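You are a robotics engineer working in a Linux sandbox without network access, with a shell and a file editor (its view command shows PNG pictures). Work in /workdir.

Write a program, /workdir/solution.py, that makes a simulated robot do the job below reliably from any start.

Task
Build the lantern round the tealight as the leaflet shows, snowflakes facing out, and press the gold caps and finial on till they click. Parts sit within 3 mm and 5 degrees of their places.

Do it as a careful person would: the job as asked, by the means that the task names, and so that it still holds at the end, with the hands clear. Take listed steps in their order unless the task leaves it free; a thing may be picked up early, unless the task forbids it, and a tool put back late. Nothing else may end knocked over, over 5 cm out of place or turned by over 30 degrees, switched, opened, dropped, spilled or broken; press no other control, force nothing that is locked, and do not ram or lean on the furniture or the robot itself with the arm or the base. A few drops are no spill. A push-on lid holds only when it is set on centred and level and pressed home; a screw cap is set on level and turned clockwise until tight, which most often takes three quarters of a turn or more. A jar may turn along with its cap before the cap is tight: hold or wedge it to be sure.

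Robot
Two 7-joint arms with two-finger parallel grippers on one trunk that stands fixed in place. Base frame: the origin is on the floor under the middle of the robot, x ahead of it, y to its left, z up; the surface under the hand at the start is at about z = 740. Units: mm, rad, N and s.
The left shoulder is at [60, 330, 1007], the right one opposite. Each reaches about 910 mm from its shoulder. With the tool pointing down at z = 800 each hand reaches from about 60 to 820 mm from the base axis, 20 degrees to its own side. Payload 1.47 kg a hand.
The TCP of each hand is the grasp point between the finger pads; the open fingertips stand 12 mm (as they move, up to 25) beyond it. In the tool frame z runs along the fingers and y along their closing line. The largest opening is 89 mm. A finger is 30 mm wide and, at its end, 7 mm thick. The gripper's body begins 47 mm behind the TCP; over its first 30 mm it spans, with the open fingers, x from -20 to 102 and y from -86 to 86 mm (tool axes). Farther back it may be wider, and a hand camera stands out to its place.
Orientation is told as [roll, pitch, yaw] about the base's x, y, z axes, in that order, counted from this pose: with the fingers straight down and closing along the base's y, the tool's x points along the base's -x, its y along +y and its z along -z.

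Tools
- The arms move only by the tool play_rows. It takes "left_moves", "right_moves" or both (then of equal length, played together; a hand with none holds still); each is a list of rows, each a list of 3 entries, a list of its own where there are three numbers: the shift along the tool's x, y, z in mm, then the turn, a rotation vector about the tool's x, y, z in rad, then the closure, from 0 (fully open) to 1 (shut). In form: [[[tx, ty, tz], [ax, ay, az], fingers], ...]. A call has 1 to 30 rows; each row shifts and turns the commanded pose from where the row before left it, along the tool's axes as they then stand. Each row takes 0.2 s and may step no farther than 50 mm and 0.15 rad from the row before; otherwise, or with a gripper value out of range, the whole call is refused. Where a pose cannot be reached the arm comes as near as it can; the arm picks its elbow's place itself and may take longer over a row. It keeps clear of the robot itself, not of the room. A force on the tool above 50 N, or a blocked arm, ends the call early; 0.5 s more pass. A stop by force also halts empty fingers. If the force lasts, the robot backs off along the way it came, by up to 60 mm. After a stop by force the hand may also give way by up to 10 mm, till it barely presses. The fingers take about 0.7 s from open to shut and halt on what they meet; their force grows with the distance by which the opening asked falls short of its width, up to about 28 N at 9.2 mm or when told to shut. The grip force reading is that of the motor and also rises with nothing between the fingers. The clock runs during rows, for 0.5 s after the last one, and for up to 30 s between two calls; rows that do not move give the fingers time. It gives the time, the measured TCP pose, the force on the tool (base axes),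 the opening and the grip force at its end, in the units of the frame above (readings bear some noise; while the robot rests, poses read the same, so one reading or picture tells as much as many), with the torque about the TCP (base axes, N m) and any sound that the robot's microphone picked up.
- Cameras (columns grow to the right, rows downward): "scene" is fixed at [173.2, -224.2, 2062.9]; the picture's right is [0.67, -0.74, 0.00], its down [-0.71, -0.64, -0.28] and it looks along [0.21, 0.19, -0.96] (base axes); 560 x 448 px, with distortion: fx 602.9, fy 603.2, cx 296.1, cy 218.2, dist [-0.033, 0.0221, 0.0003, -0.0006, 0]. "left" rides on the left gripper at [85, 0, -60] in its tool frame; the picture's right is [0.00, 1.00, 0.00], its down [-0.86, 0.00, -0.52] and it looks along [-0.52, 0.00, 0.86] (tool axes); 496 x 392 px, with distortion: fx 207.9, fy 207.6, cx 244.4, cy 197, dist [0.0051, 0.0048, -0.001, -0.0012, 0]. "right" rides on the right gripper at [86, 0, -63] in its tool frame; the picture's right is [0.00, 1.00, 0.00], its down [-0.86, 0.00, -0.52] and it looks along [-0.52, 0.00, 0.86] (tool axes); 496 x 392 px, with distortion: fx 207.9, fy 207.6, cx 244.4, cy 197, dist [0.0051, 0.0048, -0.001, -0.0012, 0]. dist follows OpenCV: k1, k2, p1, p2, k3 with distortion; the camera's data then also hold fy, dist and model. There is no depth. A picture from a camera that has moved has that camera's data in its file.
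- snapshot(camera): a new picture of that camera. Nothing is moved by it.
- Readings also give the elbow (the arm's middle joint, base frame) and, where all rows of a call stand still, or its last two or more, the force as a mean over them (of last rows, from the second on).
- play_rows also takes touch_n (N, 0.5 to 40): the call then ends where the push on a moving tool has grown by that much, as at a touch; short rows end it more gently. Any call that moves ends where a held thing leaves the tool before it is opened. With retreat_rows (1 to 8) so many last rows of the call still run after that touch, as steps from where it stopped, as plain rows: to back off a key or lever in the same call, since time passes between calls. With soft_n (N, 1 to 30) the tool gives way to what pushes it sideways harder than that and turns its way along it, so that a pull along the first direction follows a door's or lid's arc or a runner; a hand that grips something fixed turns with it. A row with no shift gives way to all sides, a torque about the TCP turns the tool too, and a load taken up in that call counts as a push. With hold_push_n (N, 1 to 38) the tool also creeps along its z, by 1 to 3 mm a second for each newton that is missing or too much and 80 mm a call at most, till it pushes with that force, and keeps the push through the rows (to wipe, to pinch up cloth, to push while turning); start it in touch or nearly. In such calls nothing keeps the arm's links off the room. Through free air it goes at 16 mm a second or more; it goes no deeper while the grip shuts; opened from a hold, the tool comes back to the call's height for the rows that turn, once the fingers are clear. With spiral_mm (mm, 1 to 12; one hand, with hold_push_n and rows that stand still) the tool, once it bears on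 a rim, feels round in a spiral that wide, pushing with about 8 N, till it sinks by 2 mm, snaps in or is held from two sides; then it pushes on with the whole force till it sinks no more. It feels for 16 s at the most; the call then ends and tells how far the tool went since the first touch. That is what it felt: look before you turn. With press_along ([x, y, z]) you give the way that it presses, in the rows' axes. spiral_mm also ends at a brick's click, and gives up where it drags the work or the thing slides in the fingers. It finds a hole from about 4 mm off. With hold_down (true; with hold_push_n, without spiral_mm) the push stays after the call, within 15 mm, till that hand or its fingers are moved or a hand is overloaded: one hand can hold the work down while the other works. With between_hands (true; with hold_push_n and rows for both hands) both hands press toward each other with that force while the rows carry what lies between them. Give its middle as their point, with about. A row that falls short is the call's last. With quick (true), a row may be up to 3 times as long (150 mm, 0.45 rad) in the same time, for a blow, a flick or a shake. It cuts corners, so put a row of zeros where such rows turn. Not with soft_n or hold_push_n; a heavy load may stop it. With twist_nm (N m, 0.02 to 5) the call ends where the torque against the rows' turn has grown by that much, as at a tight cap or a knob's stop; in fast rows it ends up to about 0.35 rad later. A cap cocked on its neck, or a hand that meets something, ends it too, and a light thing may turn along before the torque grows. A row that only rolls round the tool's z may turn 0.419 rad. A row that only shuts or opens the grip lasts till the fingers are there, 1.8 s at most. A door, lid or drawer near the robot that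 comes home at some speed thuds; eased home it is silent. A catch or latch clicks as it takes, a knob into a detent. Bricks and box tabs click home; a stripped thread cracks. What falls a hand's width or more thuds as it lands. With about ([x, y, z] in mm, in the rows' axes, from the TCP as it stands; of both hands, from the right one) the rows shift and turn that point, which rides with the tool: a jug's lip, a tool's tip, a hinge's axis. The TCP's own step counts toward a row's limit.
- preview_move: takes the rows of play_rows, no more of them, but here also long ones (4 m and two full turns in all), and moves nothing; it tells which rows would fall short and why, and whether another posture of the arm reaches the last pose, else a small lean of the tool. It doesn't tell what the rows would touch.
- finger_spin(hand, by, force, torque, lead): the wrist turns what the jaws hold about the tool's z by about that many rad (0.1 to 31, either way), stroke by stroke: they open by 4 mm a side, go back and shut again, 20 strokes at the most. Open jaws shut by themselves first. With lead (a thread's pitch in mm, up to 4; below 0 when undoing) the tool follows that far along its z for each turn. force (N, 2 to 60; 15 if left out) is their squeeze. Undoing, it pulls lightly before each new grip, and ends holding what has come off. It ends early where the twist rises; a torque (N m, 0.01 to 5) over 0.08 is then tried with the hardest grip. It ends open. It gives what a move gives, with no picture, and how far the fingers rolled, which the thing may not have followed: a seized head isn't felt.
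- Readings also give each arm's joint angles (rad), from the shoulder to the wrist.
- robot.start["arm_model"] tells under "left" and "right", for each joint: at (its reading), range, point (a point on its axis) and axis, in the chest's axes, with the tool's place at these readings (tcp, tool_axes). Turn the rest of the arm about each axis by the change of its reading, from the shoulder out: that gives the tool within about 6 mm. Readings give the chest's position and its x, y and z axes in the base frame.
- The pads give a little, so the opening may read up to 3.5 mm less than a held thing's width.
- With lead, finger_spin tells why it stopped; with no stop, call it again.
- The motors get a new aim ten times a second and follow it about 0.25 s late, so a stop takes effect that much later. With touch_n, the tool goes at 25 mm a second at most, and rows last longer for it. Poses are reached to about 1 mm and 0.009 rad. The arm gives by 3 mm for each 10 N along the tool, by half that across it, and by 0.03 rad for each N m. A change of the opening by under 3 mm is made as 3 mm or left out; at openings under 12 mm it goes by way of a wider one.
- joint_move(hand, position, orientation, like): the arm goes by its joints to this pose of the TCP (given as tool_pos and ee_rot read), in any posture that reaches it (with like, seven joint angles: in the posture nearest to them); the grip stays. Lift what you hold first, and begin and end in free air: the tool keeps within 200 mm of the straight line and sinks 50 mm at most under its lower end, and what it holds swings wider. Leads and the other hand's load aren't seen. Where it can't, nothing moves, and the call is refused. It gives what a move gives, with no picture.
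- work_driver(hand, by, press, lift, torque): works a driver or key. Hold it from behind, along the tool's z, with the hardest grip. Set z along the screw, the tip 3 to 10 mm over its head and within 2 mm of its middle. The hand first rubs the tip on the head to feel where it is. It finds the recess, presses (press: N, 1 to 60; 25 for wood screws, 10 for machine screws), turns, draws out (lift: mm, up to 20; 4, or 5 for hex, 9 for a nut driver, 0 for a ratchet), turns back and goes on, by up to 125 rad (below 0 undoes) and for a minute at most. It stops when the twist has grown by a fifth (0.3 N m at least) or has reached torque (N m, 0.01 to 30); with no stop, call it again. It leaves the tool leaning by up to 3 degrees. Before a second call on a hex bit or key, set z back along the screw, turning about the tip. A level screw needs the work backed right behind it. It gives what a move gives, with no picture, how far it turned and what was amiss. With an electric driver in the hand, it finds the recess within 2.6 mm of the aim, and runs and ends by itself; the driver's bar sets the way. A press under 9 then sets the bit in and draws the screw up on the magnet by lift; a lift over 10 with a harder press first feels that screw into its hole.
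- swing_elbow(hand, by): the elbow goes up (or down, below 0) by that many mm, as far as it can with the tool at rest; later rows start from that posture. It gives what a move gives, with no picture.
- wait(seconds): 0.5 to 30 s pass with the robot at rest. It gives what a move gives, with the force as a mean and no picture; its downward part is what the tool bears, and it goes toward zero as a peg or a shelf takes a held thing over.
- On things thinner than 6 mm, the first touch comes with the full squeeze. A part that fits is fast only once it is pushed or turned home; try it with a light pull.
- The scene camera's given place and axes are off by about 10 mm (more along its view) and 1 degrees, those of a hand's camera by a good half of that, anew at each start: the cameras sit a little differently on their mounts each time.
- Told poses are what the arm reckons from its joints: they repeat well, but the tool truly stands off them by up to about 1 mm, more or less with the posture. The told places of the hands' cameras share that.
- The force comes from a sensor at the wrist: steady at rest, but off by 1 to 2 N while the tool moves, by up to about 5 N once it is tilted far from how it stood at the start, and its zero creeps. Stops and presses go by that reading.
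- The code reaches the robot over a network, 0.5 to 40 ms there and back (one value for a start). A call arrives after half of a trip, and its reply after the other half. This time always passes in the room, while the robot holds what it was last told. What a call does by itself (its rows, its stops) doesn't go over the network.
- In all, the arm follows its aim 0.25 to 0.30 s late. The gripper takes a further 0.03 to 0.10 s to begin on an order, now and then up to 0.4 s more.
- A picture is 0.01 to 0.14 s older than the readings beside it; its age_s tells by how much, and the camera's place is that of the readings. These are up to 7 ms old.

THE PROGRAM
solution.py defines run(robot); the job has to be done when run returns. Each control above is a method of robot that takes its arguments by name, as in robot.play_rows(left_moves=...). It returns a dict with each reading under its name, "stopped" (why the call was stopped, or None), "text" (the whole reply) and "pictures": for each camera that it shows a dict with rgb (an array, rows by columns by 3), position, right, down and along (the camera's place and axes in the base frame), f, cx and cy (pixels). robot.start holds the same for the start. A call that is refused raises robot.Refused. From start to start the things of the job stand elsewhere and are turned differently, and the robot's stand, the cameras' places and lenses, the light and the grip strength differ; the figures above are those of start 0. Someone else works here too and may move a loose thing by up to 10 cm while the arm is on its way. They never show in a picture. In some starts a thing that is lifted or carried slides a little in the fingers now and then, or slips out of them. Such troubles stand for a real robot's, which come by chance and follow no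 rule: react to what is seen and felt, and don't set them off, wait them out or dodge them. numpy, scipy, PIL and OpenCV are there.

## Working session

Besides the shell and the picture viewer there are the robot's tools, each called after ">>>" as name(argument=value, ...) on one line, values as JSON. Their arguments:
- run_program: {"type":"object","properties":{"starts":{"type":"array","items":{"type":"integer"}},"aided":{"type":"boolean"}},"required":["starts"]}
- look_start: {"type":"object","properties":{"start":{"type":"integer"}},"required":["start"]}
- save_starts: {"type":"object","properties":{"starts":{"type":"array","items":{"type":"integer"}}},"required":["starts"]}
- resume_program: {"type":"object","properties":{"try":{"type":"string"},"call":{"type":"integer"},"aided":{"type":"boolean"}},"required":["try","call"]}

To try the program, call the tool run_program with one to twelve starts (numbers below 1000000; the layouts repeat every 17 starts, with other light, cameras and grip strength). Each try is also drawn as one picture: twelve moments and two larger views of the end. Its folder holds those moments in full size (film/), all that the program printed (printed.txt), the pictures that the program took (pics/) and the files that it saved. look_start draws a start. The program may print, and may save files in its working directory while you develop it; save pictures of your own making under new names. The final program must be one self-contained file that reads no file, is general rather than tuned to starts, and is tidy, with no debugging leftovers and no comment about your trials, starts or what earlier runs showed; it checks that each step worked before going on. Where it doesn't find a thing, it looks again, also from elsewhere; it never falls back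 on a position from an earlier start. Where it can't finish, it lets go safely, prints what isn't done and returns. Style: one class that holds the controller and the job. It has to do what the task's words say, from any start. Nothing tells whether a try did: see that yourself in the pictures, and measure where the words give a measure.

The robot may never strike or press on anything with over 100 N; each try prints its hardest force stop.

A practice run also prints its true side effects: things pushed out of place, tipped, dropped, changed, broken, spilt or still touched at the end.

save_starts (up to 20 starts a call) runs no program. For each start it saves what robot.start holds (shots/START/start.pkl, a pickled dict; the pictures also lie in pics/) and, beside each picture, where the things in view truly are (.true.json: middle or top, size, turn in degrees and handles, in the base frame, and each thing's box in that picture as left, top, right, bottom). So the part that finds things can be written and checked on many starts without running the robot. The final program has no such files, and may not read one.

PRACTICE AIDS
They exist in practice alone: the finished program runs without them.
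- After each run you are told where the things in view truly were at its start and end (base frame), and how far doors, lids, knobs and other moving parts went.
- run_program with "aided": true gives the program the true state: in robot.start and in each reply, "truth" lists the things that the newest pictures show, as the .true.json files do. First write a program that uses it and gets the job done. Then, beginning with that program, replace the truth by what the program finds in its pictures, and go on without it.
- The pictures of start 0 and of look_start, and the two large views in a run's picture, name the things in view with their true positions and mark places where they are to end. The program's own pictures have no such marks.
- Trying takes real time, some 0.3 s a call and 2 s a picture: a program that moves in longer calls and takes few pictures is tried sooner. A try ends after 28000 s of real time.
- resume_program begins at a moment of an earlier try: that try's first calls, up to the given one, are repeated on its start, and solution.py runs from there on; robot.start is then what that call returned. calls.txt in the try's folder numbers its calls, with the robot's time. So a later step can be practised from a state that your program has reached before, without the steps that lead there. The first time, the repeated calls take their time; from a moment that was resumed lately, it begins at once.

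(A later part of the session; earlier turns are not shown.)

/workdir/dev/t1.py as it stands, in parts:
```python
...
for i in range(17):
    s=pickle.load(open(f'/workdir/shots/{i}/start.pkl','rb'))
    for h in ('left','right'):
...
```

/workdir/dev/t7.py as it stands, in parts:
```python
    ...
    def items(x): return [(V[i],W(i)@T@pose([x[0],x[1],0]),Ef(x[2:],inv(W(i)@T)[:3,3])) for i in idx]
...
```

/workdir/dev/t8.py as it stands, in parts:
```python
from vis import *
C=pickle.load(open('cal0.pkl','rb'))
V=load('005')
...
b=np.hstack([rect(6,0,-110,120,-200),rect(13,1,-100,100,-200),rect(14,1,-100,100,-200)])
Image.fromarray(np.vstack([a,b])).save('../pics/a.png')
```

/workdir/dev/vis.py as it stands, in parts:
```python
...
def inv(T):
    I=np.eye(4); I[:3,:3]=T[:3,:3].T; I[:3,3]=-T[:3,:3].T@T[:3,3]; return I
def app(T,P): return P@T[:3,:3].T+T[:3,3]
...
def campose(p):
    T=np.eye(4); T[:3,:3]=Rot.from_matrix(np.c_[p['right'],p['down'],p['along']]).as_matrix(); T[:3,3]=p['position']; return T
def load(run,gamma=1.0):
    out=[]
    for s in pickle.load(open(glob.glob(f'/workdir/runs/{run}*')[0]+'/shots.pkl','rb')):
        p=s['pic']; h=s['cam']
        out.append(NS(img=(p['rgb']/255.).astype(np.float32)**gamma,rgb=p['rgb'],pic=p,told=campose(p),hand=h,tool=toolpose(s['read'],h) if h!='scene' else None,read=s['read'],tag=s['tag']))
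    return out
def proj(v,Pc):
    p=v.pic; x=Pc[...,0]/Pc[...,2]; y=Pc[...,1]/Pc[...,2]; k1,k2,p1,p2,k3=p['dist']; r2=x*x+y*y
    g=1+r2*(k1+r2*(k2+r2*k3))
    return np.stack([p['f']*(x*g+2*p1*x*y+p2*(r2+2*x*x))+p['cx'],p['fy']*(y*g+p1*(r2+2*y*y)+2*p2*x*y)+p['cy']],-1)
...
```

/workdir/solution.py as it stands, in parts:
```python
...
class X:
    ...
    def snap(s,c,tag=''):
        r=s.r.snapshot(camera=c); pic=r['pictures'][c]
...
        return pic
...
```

View /workdir/pics/a.png

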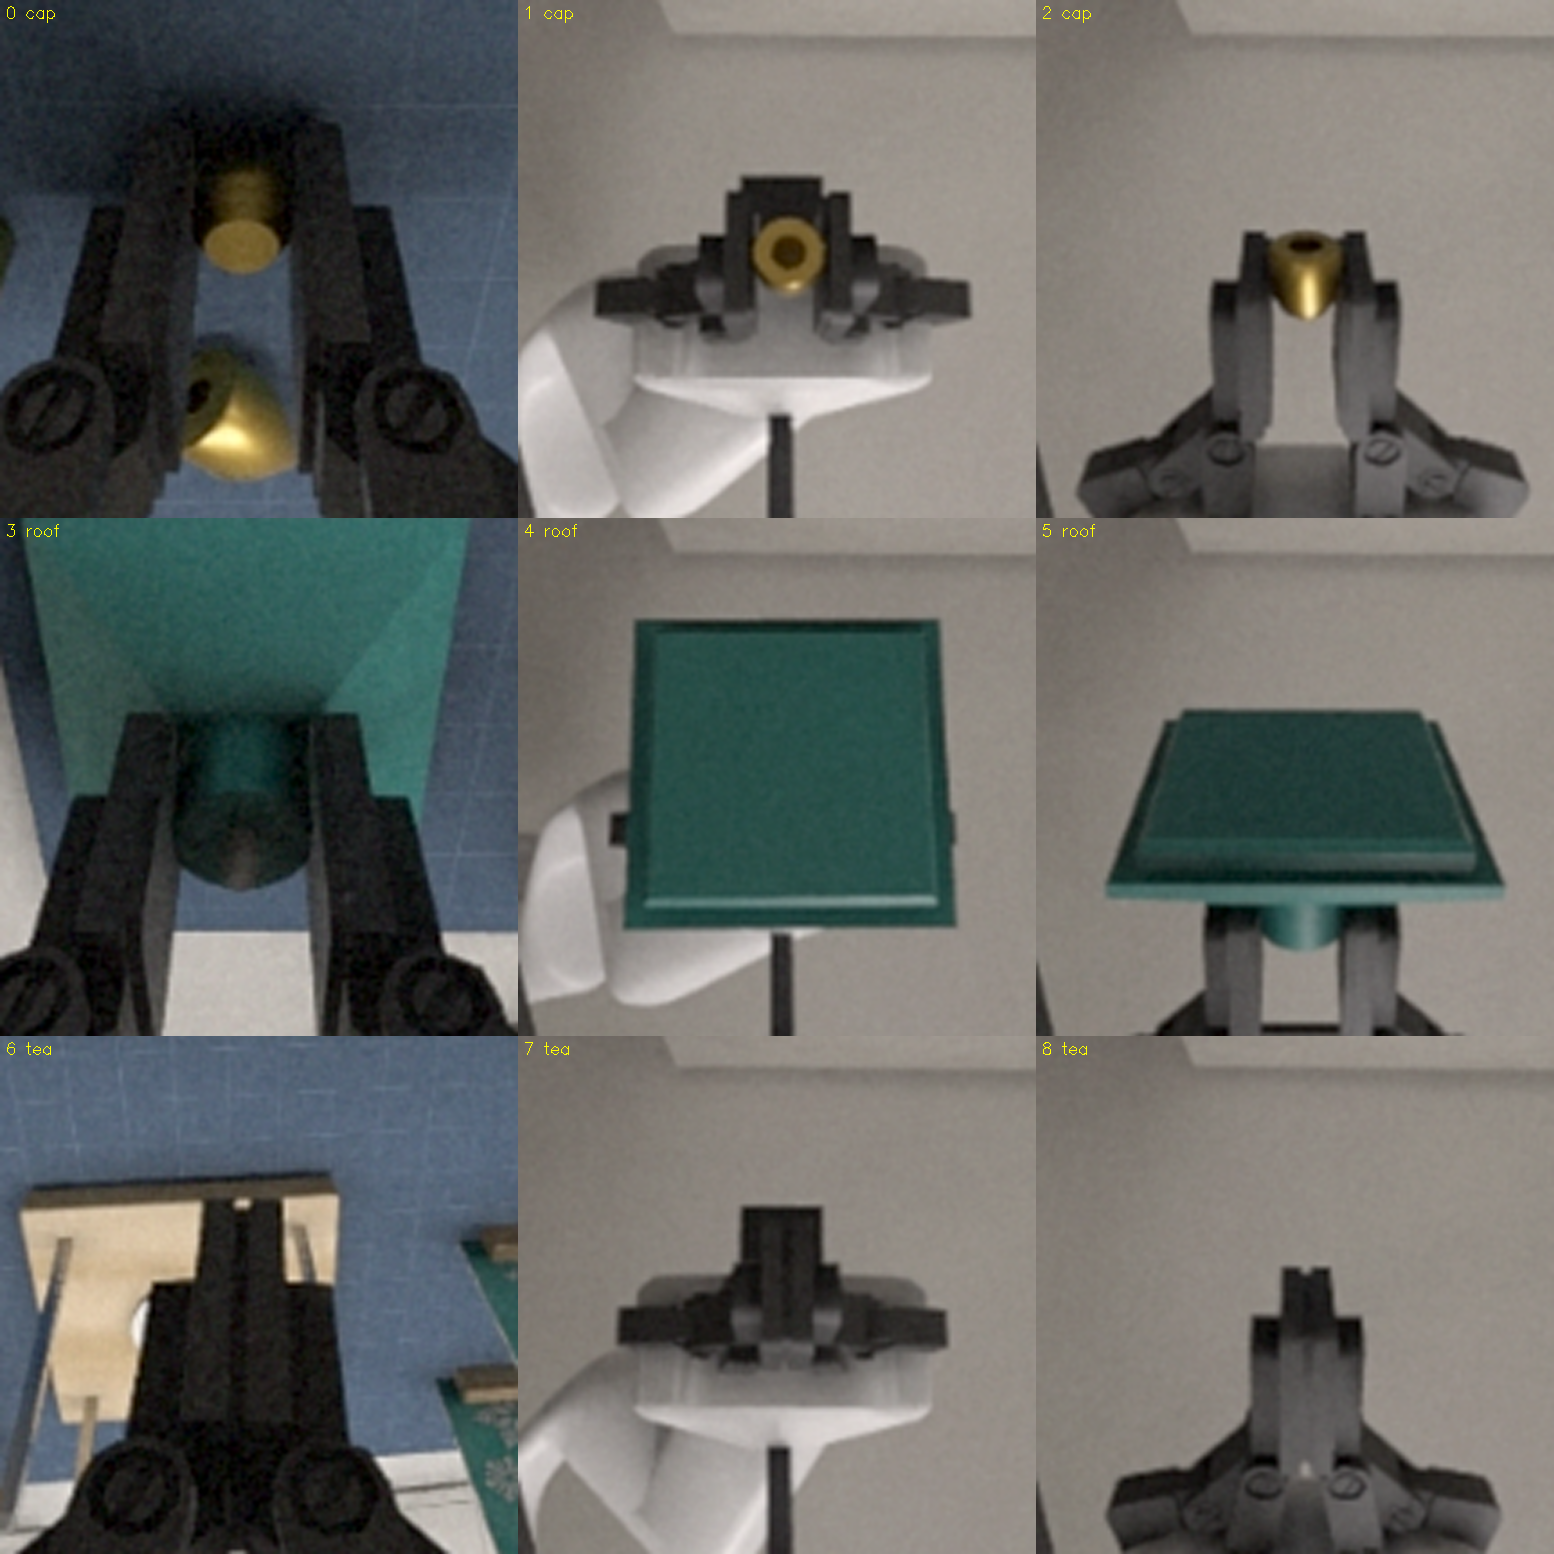

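```bash
cd /workdir
cd dev; cat > t10.py <<'E'
from vis import *
C=pickle.load(open('cal0.pkl','rb')); V=load('004')
def ortho(v,z,x0,x1,y0,y1,sc=1):
    x,y=np.meshgrid(np.arange(x0,x1,1/sc),np.arange(y0,y1,1/sc),indexing='ij'); P=np.stack([x,y,0*x+z],-1)
    Pc=app(inv(v.tool@C[v.hand]),P); uv=proj(v,Pc).astype(np.float32); uv[Pc[...,2]<20]=-9
    return cv2.remap(v.rgb,uv[...,0],uv[...,1],cv2.INTER_LINEAR)
def tri(obs):
    A=np.zeros((3,3));b=np.zeros(3)
    for v,T,uv in obs:
        d=T[:3,:3]@[(uv[0]-244.4)/207.9,(uv[1]-197)/207.6,1]; d/=np.linalg.norm(d); M=np.eye(3)-np.outer(d,d); A+=M; b+=M@T[:3,3]
    return np.linalg.solve(A,b)
for i in (26,7):
    o=ortho(V[i],748,280,800,-450,450).astype(int); m=(o[...,2]-o[...,0]>15); xs,ys=np.nonzero(m); print(np.percentile(xs,[.1,99.9])+280,np.percentile(ys,[.1,99.9])-450)
S=load('002') if 0 else pickle.load(open('/workdir/runs/002_start0/shots.pkl','rb'))
T=[campose(s['pic']) for s in S]
f=lambda x,y,c,r:((x-893*c)/1.8,(y-706*r)/1.8)
print('foot right',tri([(0,T[0],f(330,129,0,0)),(0,T[2],f(1057,122,1,0)),(0,T[1],f(318,948,0,1))]))
print('top right',tri([(0,T[0],f(306,605,0,0)),(0,T[2],f(976,604,1,0))]))
print('foot left',tri([(0,T[2],f(1666,103,1,0)),(0,T[3],f(1698,928,1,1))]))
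# leaflet foot in all starts
ims=[]
import json
for i in range(17):
    s=pickle.load(open(f'/workdir/shots/{i}/start.pkl','rb')); p=s['pictures']['right']
    roof=[t for c in('scene','right','left') for t in json.load(open(f'/workdir/shots/{i}/pics/000_{c}.true.json'))['things'] if t['name']=='lantern roof'][0]['centre']
    v=NS(pic=p,rgb=p['rgb'],tool=campose(p),hand='n'); C['n']=np.eye(4)
    o=ortho(v,744,roof[0]+20,roof[0]+180,roof[1]-70,roof[1]+480); cv2.putText(o,str(i),(3,20),0,.6,(255,0,0),2); ims.append(o)
ims.append(ims[0]*0)
Image.fromarray(np.vstack([np.hstack(ims[i:i+3]) for i in range(0,18,3)])).save('../pics/a.png')
E
python3 t10.py
```

```text
[353. 789.] [-357.  317.]
[352. 790.] [-357.  319.]
foot right [ 740.07  -278.051  738.069]
top right [ 891.645 -273.527 1003.078]
foot left [723.574 141.632 745.695]
```

View /workdir/pics/a.png

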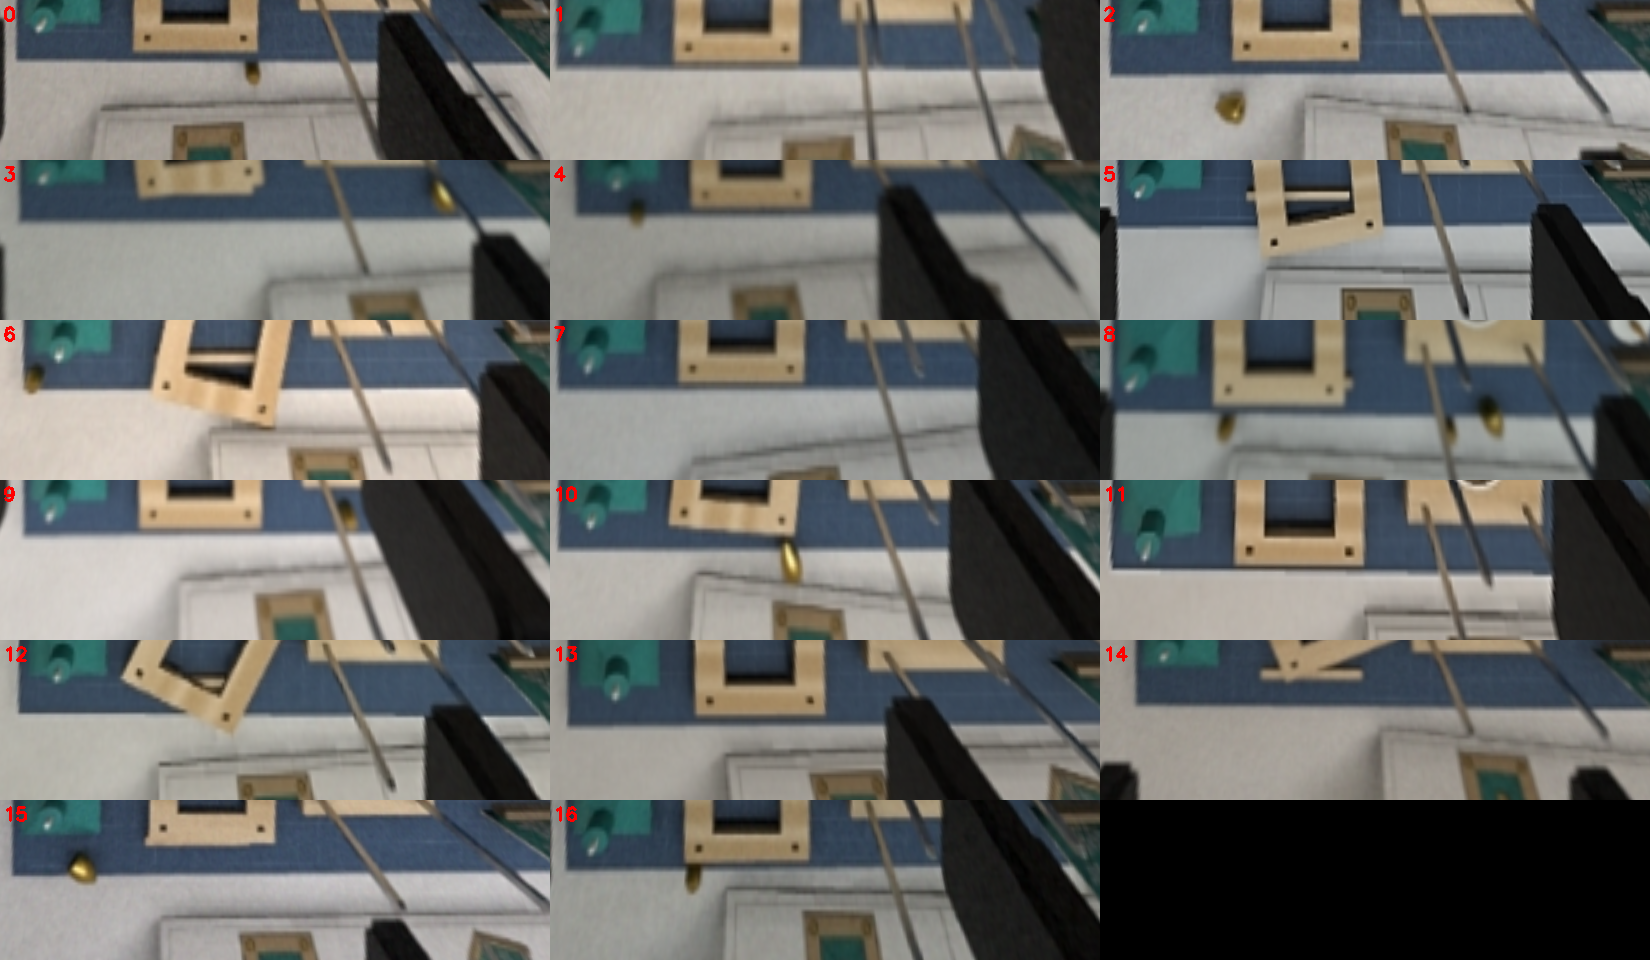

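```bash
cd /workdir; ls; ls dev runs
```

```text
dev
mont.py
pics
runs
shots
solution.py
start0
tab.py
dev:
base.py
cal0.pkl
crop.py
kin.py
t1.py
t10.py
t2.py
t3.py
t4.py
t5.py
t6.py
t7.py
t8.py
t9.py
view.py
vis.py

runs:
002_start0
003_start0
004_start0
005_start0
006_start0
007_start0
```

```bash
cd /workdir/dev; cat base.py; cat vis.py; cat kin.py; cat view.py crop.py
```

```text
import numpy as np, cv2, pickle, time
from scipy.spatial.transform import Rotation as Rot
R0=np.diag([-1.,1,-1])
def rpy(r=0,p=0,y=0): return Rot.from_euler('xyz',[r,p,y]).as_matrix()@R0
class X:
    verbose=False
    def __init__(s,robot):
        s.r=robot; s.last=robot.start; s.grip={'left':0.,'right':0.}; s.log=[]; s.shots=[]
    def pose(s,h):
        return np.array(s.last[h+'_tool_pos'],float), rpy(*s.last[h+'_ee_rot'])
    def rows(s,h,p,R,step=45,astep=0.14,g=None):
        p0,Ra=s.pose(h); p=np.array(p,float)
        rv=Rot.from_matrix(Ra.T@R).as_rotvec()
        n=int(max(1,np.ceil(np.linalg.norm(p-p0)/step),np.ceil(np.linalg.norm(rv)/astep)))
        rows=[];Rc=Ra
        if g is not None: s.grip[h]=g
        for i in range(n):
            rows.append([(Rc.T@(p-p0)/n).tolist(),(rv/n).tolist(),s.grip[h]])
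            Rc=Rc@Rot.from_rotvec(rv/n).as_matrix()
        return rows
    def go(s,h,p,R=None,step=45,g=None,still=0,**k):
        if R is None: R=s.pose(h)[1]
        rows=s.rows(h,p,R,step,g=g)+[[[0,0,0],[0,0,0],s.grip[h]]]*still
        while rows:
            s.last=s.r.play_rows(**{h+'_moves':rows[:30]},**k); rows=rows[30:]
            if s.last['stopped']: print('STOP',s.last['stopped']); break
        q,Q=s.pose(h)
        s.log.append(s.last)
        if s.verbose or np.linalg.norm(q-p)>3: print(h,'t',s.last['time'],'to',np.round(p,1),'err',np.round(q-p,1),np.round(Rot.from_matrix(Q@R.T).as_rotvec(),3),'F',s.last[h+'_wrist_force'],'w',s.last[h+'_grip_width'])
        return s.last
    def snap(s,c,tag=''):
        r=s.r.snapshot(camera=c); pic=r['pictures'][c]
        s.shots.append(dict(tag=tag,cam=c,pic=pic,truth=r.get('truth'),read={k:v for k,v in s.last.items() if k not in('pictures','truth')}))
        return pic
    def save(s,name='shots.pkl'): pickle.dump(s.shots,open(name,'wb')); pickle.dump([s.r.start['arm_model']]+s.log,open('log.pkl','wb'))
def aim(target,dist,R,cam=np.array([85.,0,-60])):
    al=R@np.array([-0.5176,0,0.8556])
    return np.array(target)-al*dist-R@cam
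import numpy as np, cv2, pickle, glob
from scipy.spatial.transform import Rotation as Rot
from scipy.ndimage import gaussian_filter1d
from types import SimpleNamespace as NS
from PIL import Image
np.set_printoptions(precision=3,suppress=True,linewidth=200)
R0=np.diag([-1.,1,-1])
def pose(p=(0,0,0),rv=(0,0,0)):
    T=np.eye(4); T[:3,:3]=cv2.Rodrigues(np.array(rv,float))[0]; T[:3,3]=p; return T
def inv(T):
    I=np.eye(4); I[:3,:3]=T[:3,:3].T; I[:3,3]=-T[:3,:3].T@T[:3,3]; return I
def app(T,P): return P@T[:3,:3].T+T[:3,3]
def toolpose(r,h):
    T=np.eye(4); T[:3,:3]=Rot.from_euler('xyz',r[h+'_ee_rot']).as_matrix()@R0; T[:3,3]=r[h+'_tool_pos']; return T
def campose(p):
    T=np.eye(4); T[:3,:3]=Rot.from_matrix(np.c_[p['right'],p['down'],p['along']]).as_matrix(); T[:3,3]=p['position']; return T
def load(run,gamma=1.0):
    out=[]
    for s in pickle.load(open(glob.glob(f'/workdir/runs/{run}*')[0]+'/shots.pkl','rb')):
        p=s['pic']; h=s['cam']
        out.append(NS(img=(p['rgb']/255.).astype(np.float32)**gamma,rgb=p['rgb'],pic=p,told=campose(p),hand=h,tool=toolpose(s['read'],h) if h!='scene' else None,read=s['read'],tag=s['tag']))
    return out
def proj(v,Pc):
    p=v.pic; x=Pc[...,0]/Pc[...,2]; y=Pc[...,1]/Pc[...,2]; k1,k2,p1,p2,k3=p['dist']; r2=x*x+y*y
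    g=1+r2*(k1+r2*(k2+r2*k3))
    return np.stack([p['f']*(x*g+2*p1*x*y+p2*(r2+2*x*x))+p['cx'],p['fy']*(y*g+p1*(r2+2*y*y)+2*p2*x*y)+p['cy']],-1)
def seg(a,b,n,m=0.12):
    a=np.array(a,float);b=np.array(b,float); t=np.linspace(m,1-m,n)[:,None]
    return np.c_[a+(b-a)*t,np.tile((b-a)/np.linalg.norm(b-a),(n,1))]
def loop(pts,n,m=0.12): return np.vstack([seg(pts[i],pts[(i+1)%len(pts)],n,m) for i in range(len(pts))])
def square(h,z,n,c=(0,0),hy=None,m=0.12):
    hy=h if hy is None else hy
    return loop([(c[0]+h,c[1]+hy,z),(c[0]-h,c[1]+hy,z),(c[0]-h,c[1]-hy,z),(c[0]+h,c[1]-hy,z)],n,m)
def circle(r,z,n,c=(0,0)):
    a=np.arange(n)*2*np.pi/n
    return np.c_[c[0]+r*np.cos(a),c[1]+r*np.sin(a),np.full(n,z),-np.sin(a),np.cos(a),0*a]
def measure(v,uv,nrm,reach):
    s=np.arange(-reach-2,reach+2.01,0.5); tan=nrm[:,::-1]*[1,-1]
    pr=0
    for k in (-1,0,1):
        q=(uv[:,None]+s[None,:,None]*nrm[:,None]+k*tan[:,None]).astype(np.float32)
        pr=pr+cv2.remap(v.img,q[...,0],q[...,1],cv2.INTER_CUBIC,borderMode=cv2.BORDER_REPLICATE)/3
    g=np.linalg.norm(gaussian_filter1d(pr,1.2,axis=1,order=1,mode='nearest'),axis=2)*2
    pk=(g[:,1:-1]>=g[:,:-2])&(g[:,1:-1]>g[:,2:])&(abs(s[1:-1])<=reach)
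    sc=g[:,1:-1]*pk*np.exp(-0.5*(s[1:-1]/(0.8*reach))**2)
    j=sc.argmax(1)+1; i=np.arange(len(uv))
    a,b,c=g[i,j-1],g[i,j],g[i,j+1]
    d=s[j]+0.25*(a-c)/np.minimum(a-2*b+c,-1e-9)
    return d,b*(sc.max(1)>0)
def fit(items,x0,sig,reaches=(8,5,3,2,2),mins=0.025,ret=False):
    x=np.array(x0,float); sig=np.array(sig,float)*np.ones(len(x))
    def uvs(x,sel=None):
        out=[]
        for k,(v,T,E) in enumerate(items(x)):
            out.append(proj(v,app(T,E[:,:3])))
        return np.vstack(out)
    for reach in reaches:
        N=[];D=[];W=[];I=[]
        for k,(v,T,E) in enumerate(items(x)):
            Pc=app(T,E[:,:3]); uv=proj(v,Pc); t=proj(v,app(T,E[:,:3]+0.1*E[:,3:6]))-uv
            t/=np.linalg.norm(t,axis=1)[:,None]+1e-12; n=t[:,::-1]*[1,-1]
            d,s=measure(v,uv,n,reach)
            ok=(s>mins)&(Pc[:,2]>20)&(uv[:,0]>3)&(uv[:,0]<492)&(uv[:,1]>3)&(uv[:,1]<388)
            N.append(n);D.append(np.where(ok,d,0));W.append(ok*np.minimum(s/0.08,1));I.append(np.full(len(d),k))
        N,D,W,I=np.vstack(N),np.hstack(D),np.hstack(W),np.hstack(I)
        u0=uvs(x); J=np.stack([((uvs(x+np.eye(len(x))[i]*sig[i]*1e-3)-u0)*N).sum(1)/1e-3 for i in range(len(x))],1)
        dx=np.zeros(len(x))
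        for c in (reach/2,reach/3,reach/5,reach/6,reach/6):
            r=D-J@dx; w=W/(1+(r/c)**2)**2/0.3**2
            H=J.T@(J*w[:,None])+np.eye(len(x))
            dx=np.linalg.solve(H,J.T@(w*D)-(x-x0)/sig)
        x=x+dx*sig
    r=D-J@dx; good=(W>0)&(abs(r)<0.8)
    info=NS(rms=np.sqrt((r[good]**2).mean()),frac=good.mean(),sd=np.sqrt(np.diag(np.linalg.inv(H)))*sig,r=r,W=W,I=I,good=good)
    return x,info
def draw(lst,half=None,sc=4,cols=3,name='a'):
    ims=[]
    for v,P in lst:
        uv=proj(v,P); c=np.round(np.median(uv,0)).astype(int); hf=half or 60
        im=np.pad(v.rgb,((2*hf,2*hf),(2*hf,2*hf),(0,0)))[c[1]+hf:c[1]+3*hf,c[0]+hf:c[0]+3*hf]
        im=(255*(im/255.)**0.75).astype(np.uint8)
        im=cv2.resize(im,None,fx=sc,fy=sc,interpolation=cv2.INTER_CUBIC)
        for u in (uv-c+hf+0.5)*sc-0.5: cv2.circle(im,tuple(np.round(u*16).astype(int).tolist()),16,(255,0,0),-1,cv2.LINE_AA,4)
        ims.append(im)
    while len(ims)%cols: ims.append(np.zeros_like(ims[0]))
    Image.fromarray(np.vstack([np.hstack(ims[i:i+cols]) for i in range(0,len(ims),cols)])).save(f'/workdir/pics/{name}.png')
from vis import *
class Arm:
    def __init__(s,m,chest):
        s.q0=np.array(m['at']); s.lo,s.hi=np.array(m['range']).T; s.pt=np.array(m['point'])+chest; s.ax=np.array(m['axis']); s.ax/=np.linalg.norm(s.ax,axis=1)[:,None]
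        s.T0=np.eye(4); s.T0[:3,:3]=Rot.from_matrix(np.array(m['tool_axes']).T).as_matrix(); s.T0[:3,3]=np.array(m['tcp'])+chest
    def fk(s,q):
        T=np.eye(4); P=[];A=[]
        for i in range(7):
            P.append(app(T,s.pt[i]));A.append(T[:3,:3]@s.ax[i])
            E=pose(rv=s.ax[i]*(q[i]-s.q0[i])); E[:3,3]=s.pt[i]-E[:3,:3]@s.pt[i]; T=T@E
        return T@s.T0,np.array(P),np.array(A)
import sys,pickle,numpy as np,cv2
from PIL import Image
# view.py run idx,idx.. scale cols [x0,y0,x1,y1]
import glob
d=glob.glob(f'/workdir/runs/{sys.argv[1]}*')[0]
sh=pickle.load(open(glob.glob(d+'/**/shots.pkl',recursive=True)[0],'rb'))
idx=range(len(sh)) if sys.argv[2]=='all' else eval('['+sys.argv[2]+']') if ':' not in sys.argv[2] else range(*map(int,sys.argv[2].split(':')))
sc=float(sys.argv[3]); cols=int(sys.argv[4])
crop=eval(sys.argv[5]) if len(sys.argv)>5 else None
ims=[]
for i in idx:
    im=sh[i]['pic']['rgb']
    if crop: im=im[crop[1]:crop[3],crop[0]:crop[2]]
    im=cv2.resize(im,None,fx=sc,fy=sc,interpolation=cv2.INTER_CUBIC if sc>1 else cv2.INTER_AREA)
    cv2.putText(im,f"{i} {sh[i]['tag']}",(5,18),0,0.55,(255,255,0),1)
    ims.append(im)
H=max(i.shape[0] for i in ims);W=max(i.shape[1] for i in ims)
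ims=[np.pad(i,((0,H-i.shape[0]),(0,W-i.shape[1]),(0,0))) for i in ims]
while len(ims)%cols: ims.append(np.zeros_like(ims[0]))
Image.fromarray(np.vstack([np.hstack(ims[i:i+cols]) for i in range(0,len(ims),cols)])).save('/workdir/pics/a.png')
import sys,pickle,numpy as np,cv2,glob
from PIL import Image
# crop.py run cols scale half  i[:x:y] ...
d=glob.glob(f'/workdir/runs/{sys.argv[1]}*')[0]
sh=pickle.load(open(d+'/shots.pkl','rb'))
cols=int(sys.argv[2]); sc=float(sys.argv[3]); hf=int(sys.argv[4]); ims=[]
for a in sys.argv[5:]:
    v=list(map(int,a.split(':')))+[244,197]
    i,x,y=v[:3]
    im=np.pad(sh[i]['pic']['rgb'],((hf,hf),(hf,hf),(0,0)))[y:y+2*hf,x:x+2*hf]
    im=(255*(im/255.)**0.75).astype(np.uint8)
    im=cv2.resize(im,None,fx=sc,fy=sc,interpolation=cv2.INTER_CUBIC)
    cv2.putText(im,f"{i} {sh[i]['tag']}",(5,18),0,0.55,(255,255,0),1); ims.append(im)
while len(ims)%cols: ims.append(np.zeros_like(ims[0]))
Image.fromarray(np.vstack([np.hstack(ims[i:i+cols]) for i in range(0,len(ims),cols)])).save('/workdir/pics/a.png')
```

View /workdir/start0/pics/000_scene.png

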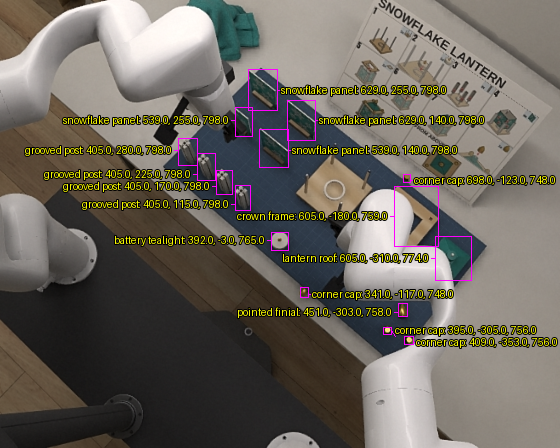

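```bash
cd /workdir; cat tab.py; python - <<'E'
import pickle,json,numpy as np,glob
np.set_printoptions(precision=3,suppress=True,linewidth=200)
s=pickle.load(open('shots/0/start.pkl','rb'))
print(s.keys())
for h in ('left','right'):
    m=s['arm_model'][h]
    for k,v in m.items(): print(h,k,np.round(v,3).tolist())
for f in glob.glob('shots/0/pics/*true.json'):
    j=json.load(open(f)); print(f, type(j)); print(json.dumps(j)[:600])
E
python dev/view.py 004 0,2,4,6,8,10,12,14,16,18,20,22 0.8 4
```

```text
import json,pickle
for i in range(17):
    seen={}
    for c in ['scene','left','right']:
        for t in json.load(open(f'shots/{i}/pics/000_{c}.true.json'))['things']:
            seen[(t['name'],tuple(t['centre']))]=t
    s=pickle.load(open(f'shots/{i}/start.pkl','rb'))
    print('---',i,s['left_tool_pos'],s['right_tool_pos'],s['chest position'])
    by={}
    for (n,c),t in seen.items():
        by.setdefault(n,[]).append('(%d %d %d y%d t%d)'%(*c,t['yaw'],t['tilt']))
    for n in sorted(by): 
        if n in('grooved post','snowflake panel') : print('  ',n[:12],len(by[n]),by[n][0],by[n][-1])
        else: print('  ',n[:12],' '.join(by[n]))
dict_keys(['stopped', 'text', 'time', 'left_tool_pos', 'left_ee_rot', 'left_wrist_force', 'left_moment', 'left_grip_width', 'left_grasp_force', 'left_joint angles', 'left_elbow', 'right_tool_pos', 'right_ee_rot', 'right_wrist_force', 'right_moment', 'right_grip_width', 'right_grasp_force', 'right_joint angles', 'right_elbow', 'chest position', 'chest axes', 'pictures', 'arm_model'])
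left at [0.677, -0.29, -0.244, 1.999, -0.07, 1.424, -2.688]
left range [[-3.054, 3.054], [-2.025, 2.059], [-3.054, 3.054], [-0.052, 3.159], [-3.054, 3.054], [-1.658, 3.107], [-3.054, 3.054]]
left point [[60.0, 330.0, 0.0], [60.0, 330.0, 0.0], [-5.3, 382.5, 280.8], [40.7, 361.7, 295.3], [357.8, 213.3, 321.8], [357.8, 213.3, 321.8], [426.2, 180.0, 224.9]]
left axis [[0.0, 0.0, -1.0], [0.626, 0.78, 0.0], [0.223, -0.179, -0.958], [0.428, 0.901, -0.069], [-0.889, 0.433, 0.146], [0.438, 0.899, 0.0], [-0.0, 0.0, 1.0]]Traceback (most recent call last):
  File "<stdin>", line 7, in <module>
    return _wrapfunc(a, 'round', decimals=decimals, out=out)
    return _wrapit(obj, method, *args, **kwds)
    result = getattr(arr, method)(*args, **kwds)
numpy._core._exceptions._UFuncOutputCastingError: Cannot cast ufunc 'multiply' output from dtype('float64') to dtype('bool') with casting rule 'same_kind'
```

```bash
cd /workdir; python - <<'E'
import pickle,json,numpy as np,glob
np.set_printoptions(precision=3,suppress=True,linewidth=200)
s=pickle.load(open('shots/0/start.pkl','rb'))
for h in ('left','right'):
    m=s['arm_model'][h]
    print({k:(v if k in('tcp','tool_axes') or not isinstance(v,list) else '...') for k,v in m.items()})
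for f in glob.glob('shots/0/pics/*true.json')[:1]:
    j=json.load(open(f)); print(json.dumps(j)[:500])
sh=pickle.load(open('runs/004_start0/shots.pkl','rb'))
print([(i,x['cam'][0],x['tag']) for i,x in enumerate(sh)])
sh=pickle.load(open('runs/007_start0/shots.pkl','rb'))
print([(i,x['cam'][0],x['tag']) for i,x in enumerate(sh)])
E
python tab.py | head -60
```

```text
{'at': '...', 'range': '...', 'point': '...', 'axis': '...', 'slides': '...', 'tcp': [426.3, 180.0, 75.1], 'tool_axes': [[-1.0, -0.0003, -0.0003], [-0.0003, 1.0, -0.0001], [0.0003, -0.0001, -1.0]]}
{'at': '...', 'range': '...', 'point': '...', 'axis': '...', 'slides': '...', 'tcp': [427.7, -177.2, -5.1], 'tool_axes': [[-1.0, 0.0, -0.0005], [0.0, 1.0, 0.0002], [0.0005, 0.0002, -1.0]]}
{"time_s": 0.0, "things": [{"name": "battery tealight", "centre": [392.0, -3.0, 765.0], "size": [38.0, 38.0, 34.0], "yaw": -79.0, "tilt": 0, "foot_top_z": [748.0, 782.0], "box": [271, 232, 288, 250]}, {"name": "grooved post", "centre": [405.0, 280.0, 798.0], "size": [18.0, 18.0, 100.0], "yaw": -90.0, "tilt": 0, "foot_top_z": [748.0, 848.0], "box": [178, 138, 197, 165]}, {"name": "snowflake panel", "centre": [539.0, 255.0, 798.0], "size": [80.0, 2.0, 100.0], "yaw": -90.0, "tilt": 1, "foot_top_z":
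[(0, 'r', 'base'), (1, 'r', 'base'), (2, 'r', 'base'), (3, 'r', 'base'), (4, 'r', 'base'), (5, 'r', 'base'), (6, 'r', 'base'), (7, 'r', 'base'), (8, 'r', 'base'), (9, 'r', 'rod'), (10, 'r', 'rod'), (11, 'r', 'rod'), (12, 'r', 'frame'), (13, 'r', 'frame'), (14, 'r', 'roof'), (15, 'r', 'roof'), (16, 'r', 'caps'), (17, 'r', 'caps'), (18, 'r', 'tea'), (19, 'l', 'base'), (20, 'l', 'base'), (21, 'l', 'base'), (22, 'l', 'base'), (23, 'l', 'base'), (24, 'l', 'base'), (25, 'l', 'base'), (26, 'l', 'base'), (27, 'l', 'base'), (28, 'l', 'post'), (29, 'l', 'post'), (30, 'l', 'panel'), (31, 'l', 'panel'), (32, 'l', 'panel')]
[(0, 'r', 'cap'), (1, 'l', 'cap'), (2, 'l', 'cap'), (3, 'r', 'roof'), (4, 'l', 'roof'), (5, 'l', 'roof'), (6, 'r', 'tea'), (7, 'l', 'tea'), (8, 'l', 'tea')]
--- 0 [426.2, 180.2, 1082.3] [427.7, -177.1, 1001.9] [0.1, -0.1, 1007.1]
   battery teal (392 -3 765 y-79 t0)
   corner cap (409 -353 756 y128 t0) (698 -123 748 y-25 t0) (341 -117 748 y-80 t90) (395 -305 756 y-90 t0)
   crown frame (605 -180 759 y-90 t0)
   grooved post 4 (405 280 798 y-90 t0) (405 115 798 y-90 t0)
   lantern roof (605 -310 774 y-90 t0)
   pointed fini (451 -303 758 y38 t90)
   snowflake pa 4 (539 255 798 y-90 t1) (629 140 798 y-90 t1)
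--- 1 [491.9, 88.7, 1054.4] [375.8, -270.5, 1102.3] [-0.0, -0.2, 1006.9]
   battery teal (545 -97 765 y72 t0)
   corner cap (689 -493 756 y81 t0) (605 -477 756 y-43 t0) (550 -346 756 y66 t0) (545 -455 756 y-90 t0)
   crown frame (755 -330 759 y-90 t0)
   grooved post 4 (555 130 798 y-90 t0) (555 -35 798 y-90 t0)
   lantern roof (755 -460 774 y-90 t0)
   pointed fini (648 -254 758 y160 t90)
   snowflake pa 4 (689 105 798 y-90 t1) (779 -10 798 y-90 t1)
--- 2 [374.5, 114.7, 1096.5] [426.1, -279.0, 1102.2] [-0.0, -0.1, 1007.0]
   battery teal (489 15 765 y104 t0)
   corner cap (334 51 748 y-92 t90) (461 -342 756 y28 t0) (355 -448 756 y-59 t0) (395 -405 756 y-90 t0)
   crown frame (605 -280 759 y-90 t0)
   grooved post 4 (405 180 798 y-90 t0) (405 15 798 y-90 t0)
   lantern roof (605 -410 774 y-90 t0)
   pointed fini (721 -345 749 y26 t108)
   snowflake pa 4 (539 155 798 y-90 t1) (629 40 798 y-90 t1)
--- 3 [386.3, 66.5, 1071.9] [387.9, -252.7, 1057.0] [-0.0, 0.1, 1007.1]
   battery teal (358 -98 765 y-105 t0)
   corner cap (320 21 756 y150 t0) (427 -270 756 y-11 t0) (319 -334 756 y103 t0) (345 -405 756 y-90 t0)
   crown frame (538 -285 759 y-174 t0)
   grooved post 4 (355 180 798 y-90 t0) (355 15 798 y-90 t0)
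   lantern roof (555 -410 774 y-90 t0)
   pointed fini (601 -49 758 y-165 t90)
   snowflake pa 4 (489 155 798 y-90 t1) (579 40 798 y-90 t1)
--- 4 [448.6, 113.5, 1041.2] [401.5, -364.0, 1091.0] [0.1, -0.1, 1006.9]
   battery teal (439 -152 765 y-138 t0)
   corner cap (407 -415 756 y123 t0) (511 -194 756 y-61 t0) (727 -395 756 y-1 t0) (445 -405 756 y-90 t0)
   crown frame (655 -280 759 y-90 t0)
   grooved post 4 (455 180 798 y-90 t0) (455 15 798 y-90 t0)
   lantern roof (655 -410 774 y-90 t0)
   pointed fini (497 -473 750 y-164 t89)
   snowflake pa 4 (589 155 798 y-90 t1) (679 40 798 y-90 t1)
--- 5 [386.0, 63.8, 1085.9] [416.8, -201.3, 1025.7] [0.0, -0.2, 1007.2]
   battery teal (385 -112 765 y111 t0)
   corner cap (435 -155 756 y110 t0) (420 -274 756 y127 t0) (361 -384 756 y0 t0) (395 -355 756 y-90 t0)
   crown frame (638 -211 756 y95 t5)
   grooved post 4 (405 230 798 y-90 t0) (405 65 798 y-90 t0)
   lantern roof (605 -360 774 y-90 t0)
   pointed fini (489 -235 758 y-27 t90)
   snowflake pa 4 (539 205 798 y-90 t1) (629 90 798 y-90 t1)
--- 6 [374.0, 116.2, 1073.3] [387.7, -251.7, 1101.3] [0.1, 0.2, 1007.1]
   battery teal (443 -52 765 y88 t0)
   corner cap (385 -299 748 y78 t90) (720 -396 756 y-106 t0) (513 -333 756 y-20 t0) (445 -355 756 y-90 t0)
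   crown frame (684 -214 758 y-13 t6)
   grooved post 4 (455 230 798 y-90 t0) (455 65 798 y-90 t0)
   lantern roof (655 -360 774 y-90 t0)
   pointed fini (410 -98 758 y110 t90)
   snowflake pa 4 (589 205 798 y-90 t1) (679 90 798 y-90 t1)
--- 7 [375.6, 110.6, 1066.7] [399.5, -233.4, 1065.7] [-0.0, -0.1, 1007.0]
   battery teal (510 -70 765 y-90 t0)
   corner cap (483 -10 756 y109 t0) (546 -185 756 y92 t0) (614 -180 756 y-88 t0) (495 -355 756 y-90 t0)
   crown frame (705 -230 759 y-90 t0)
```

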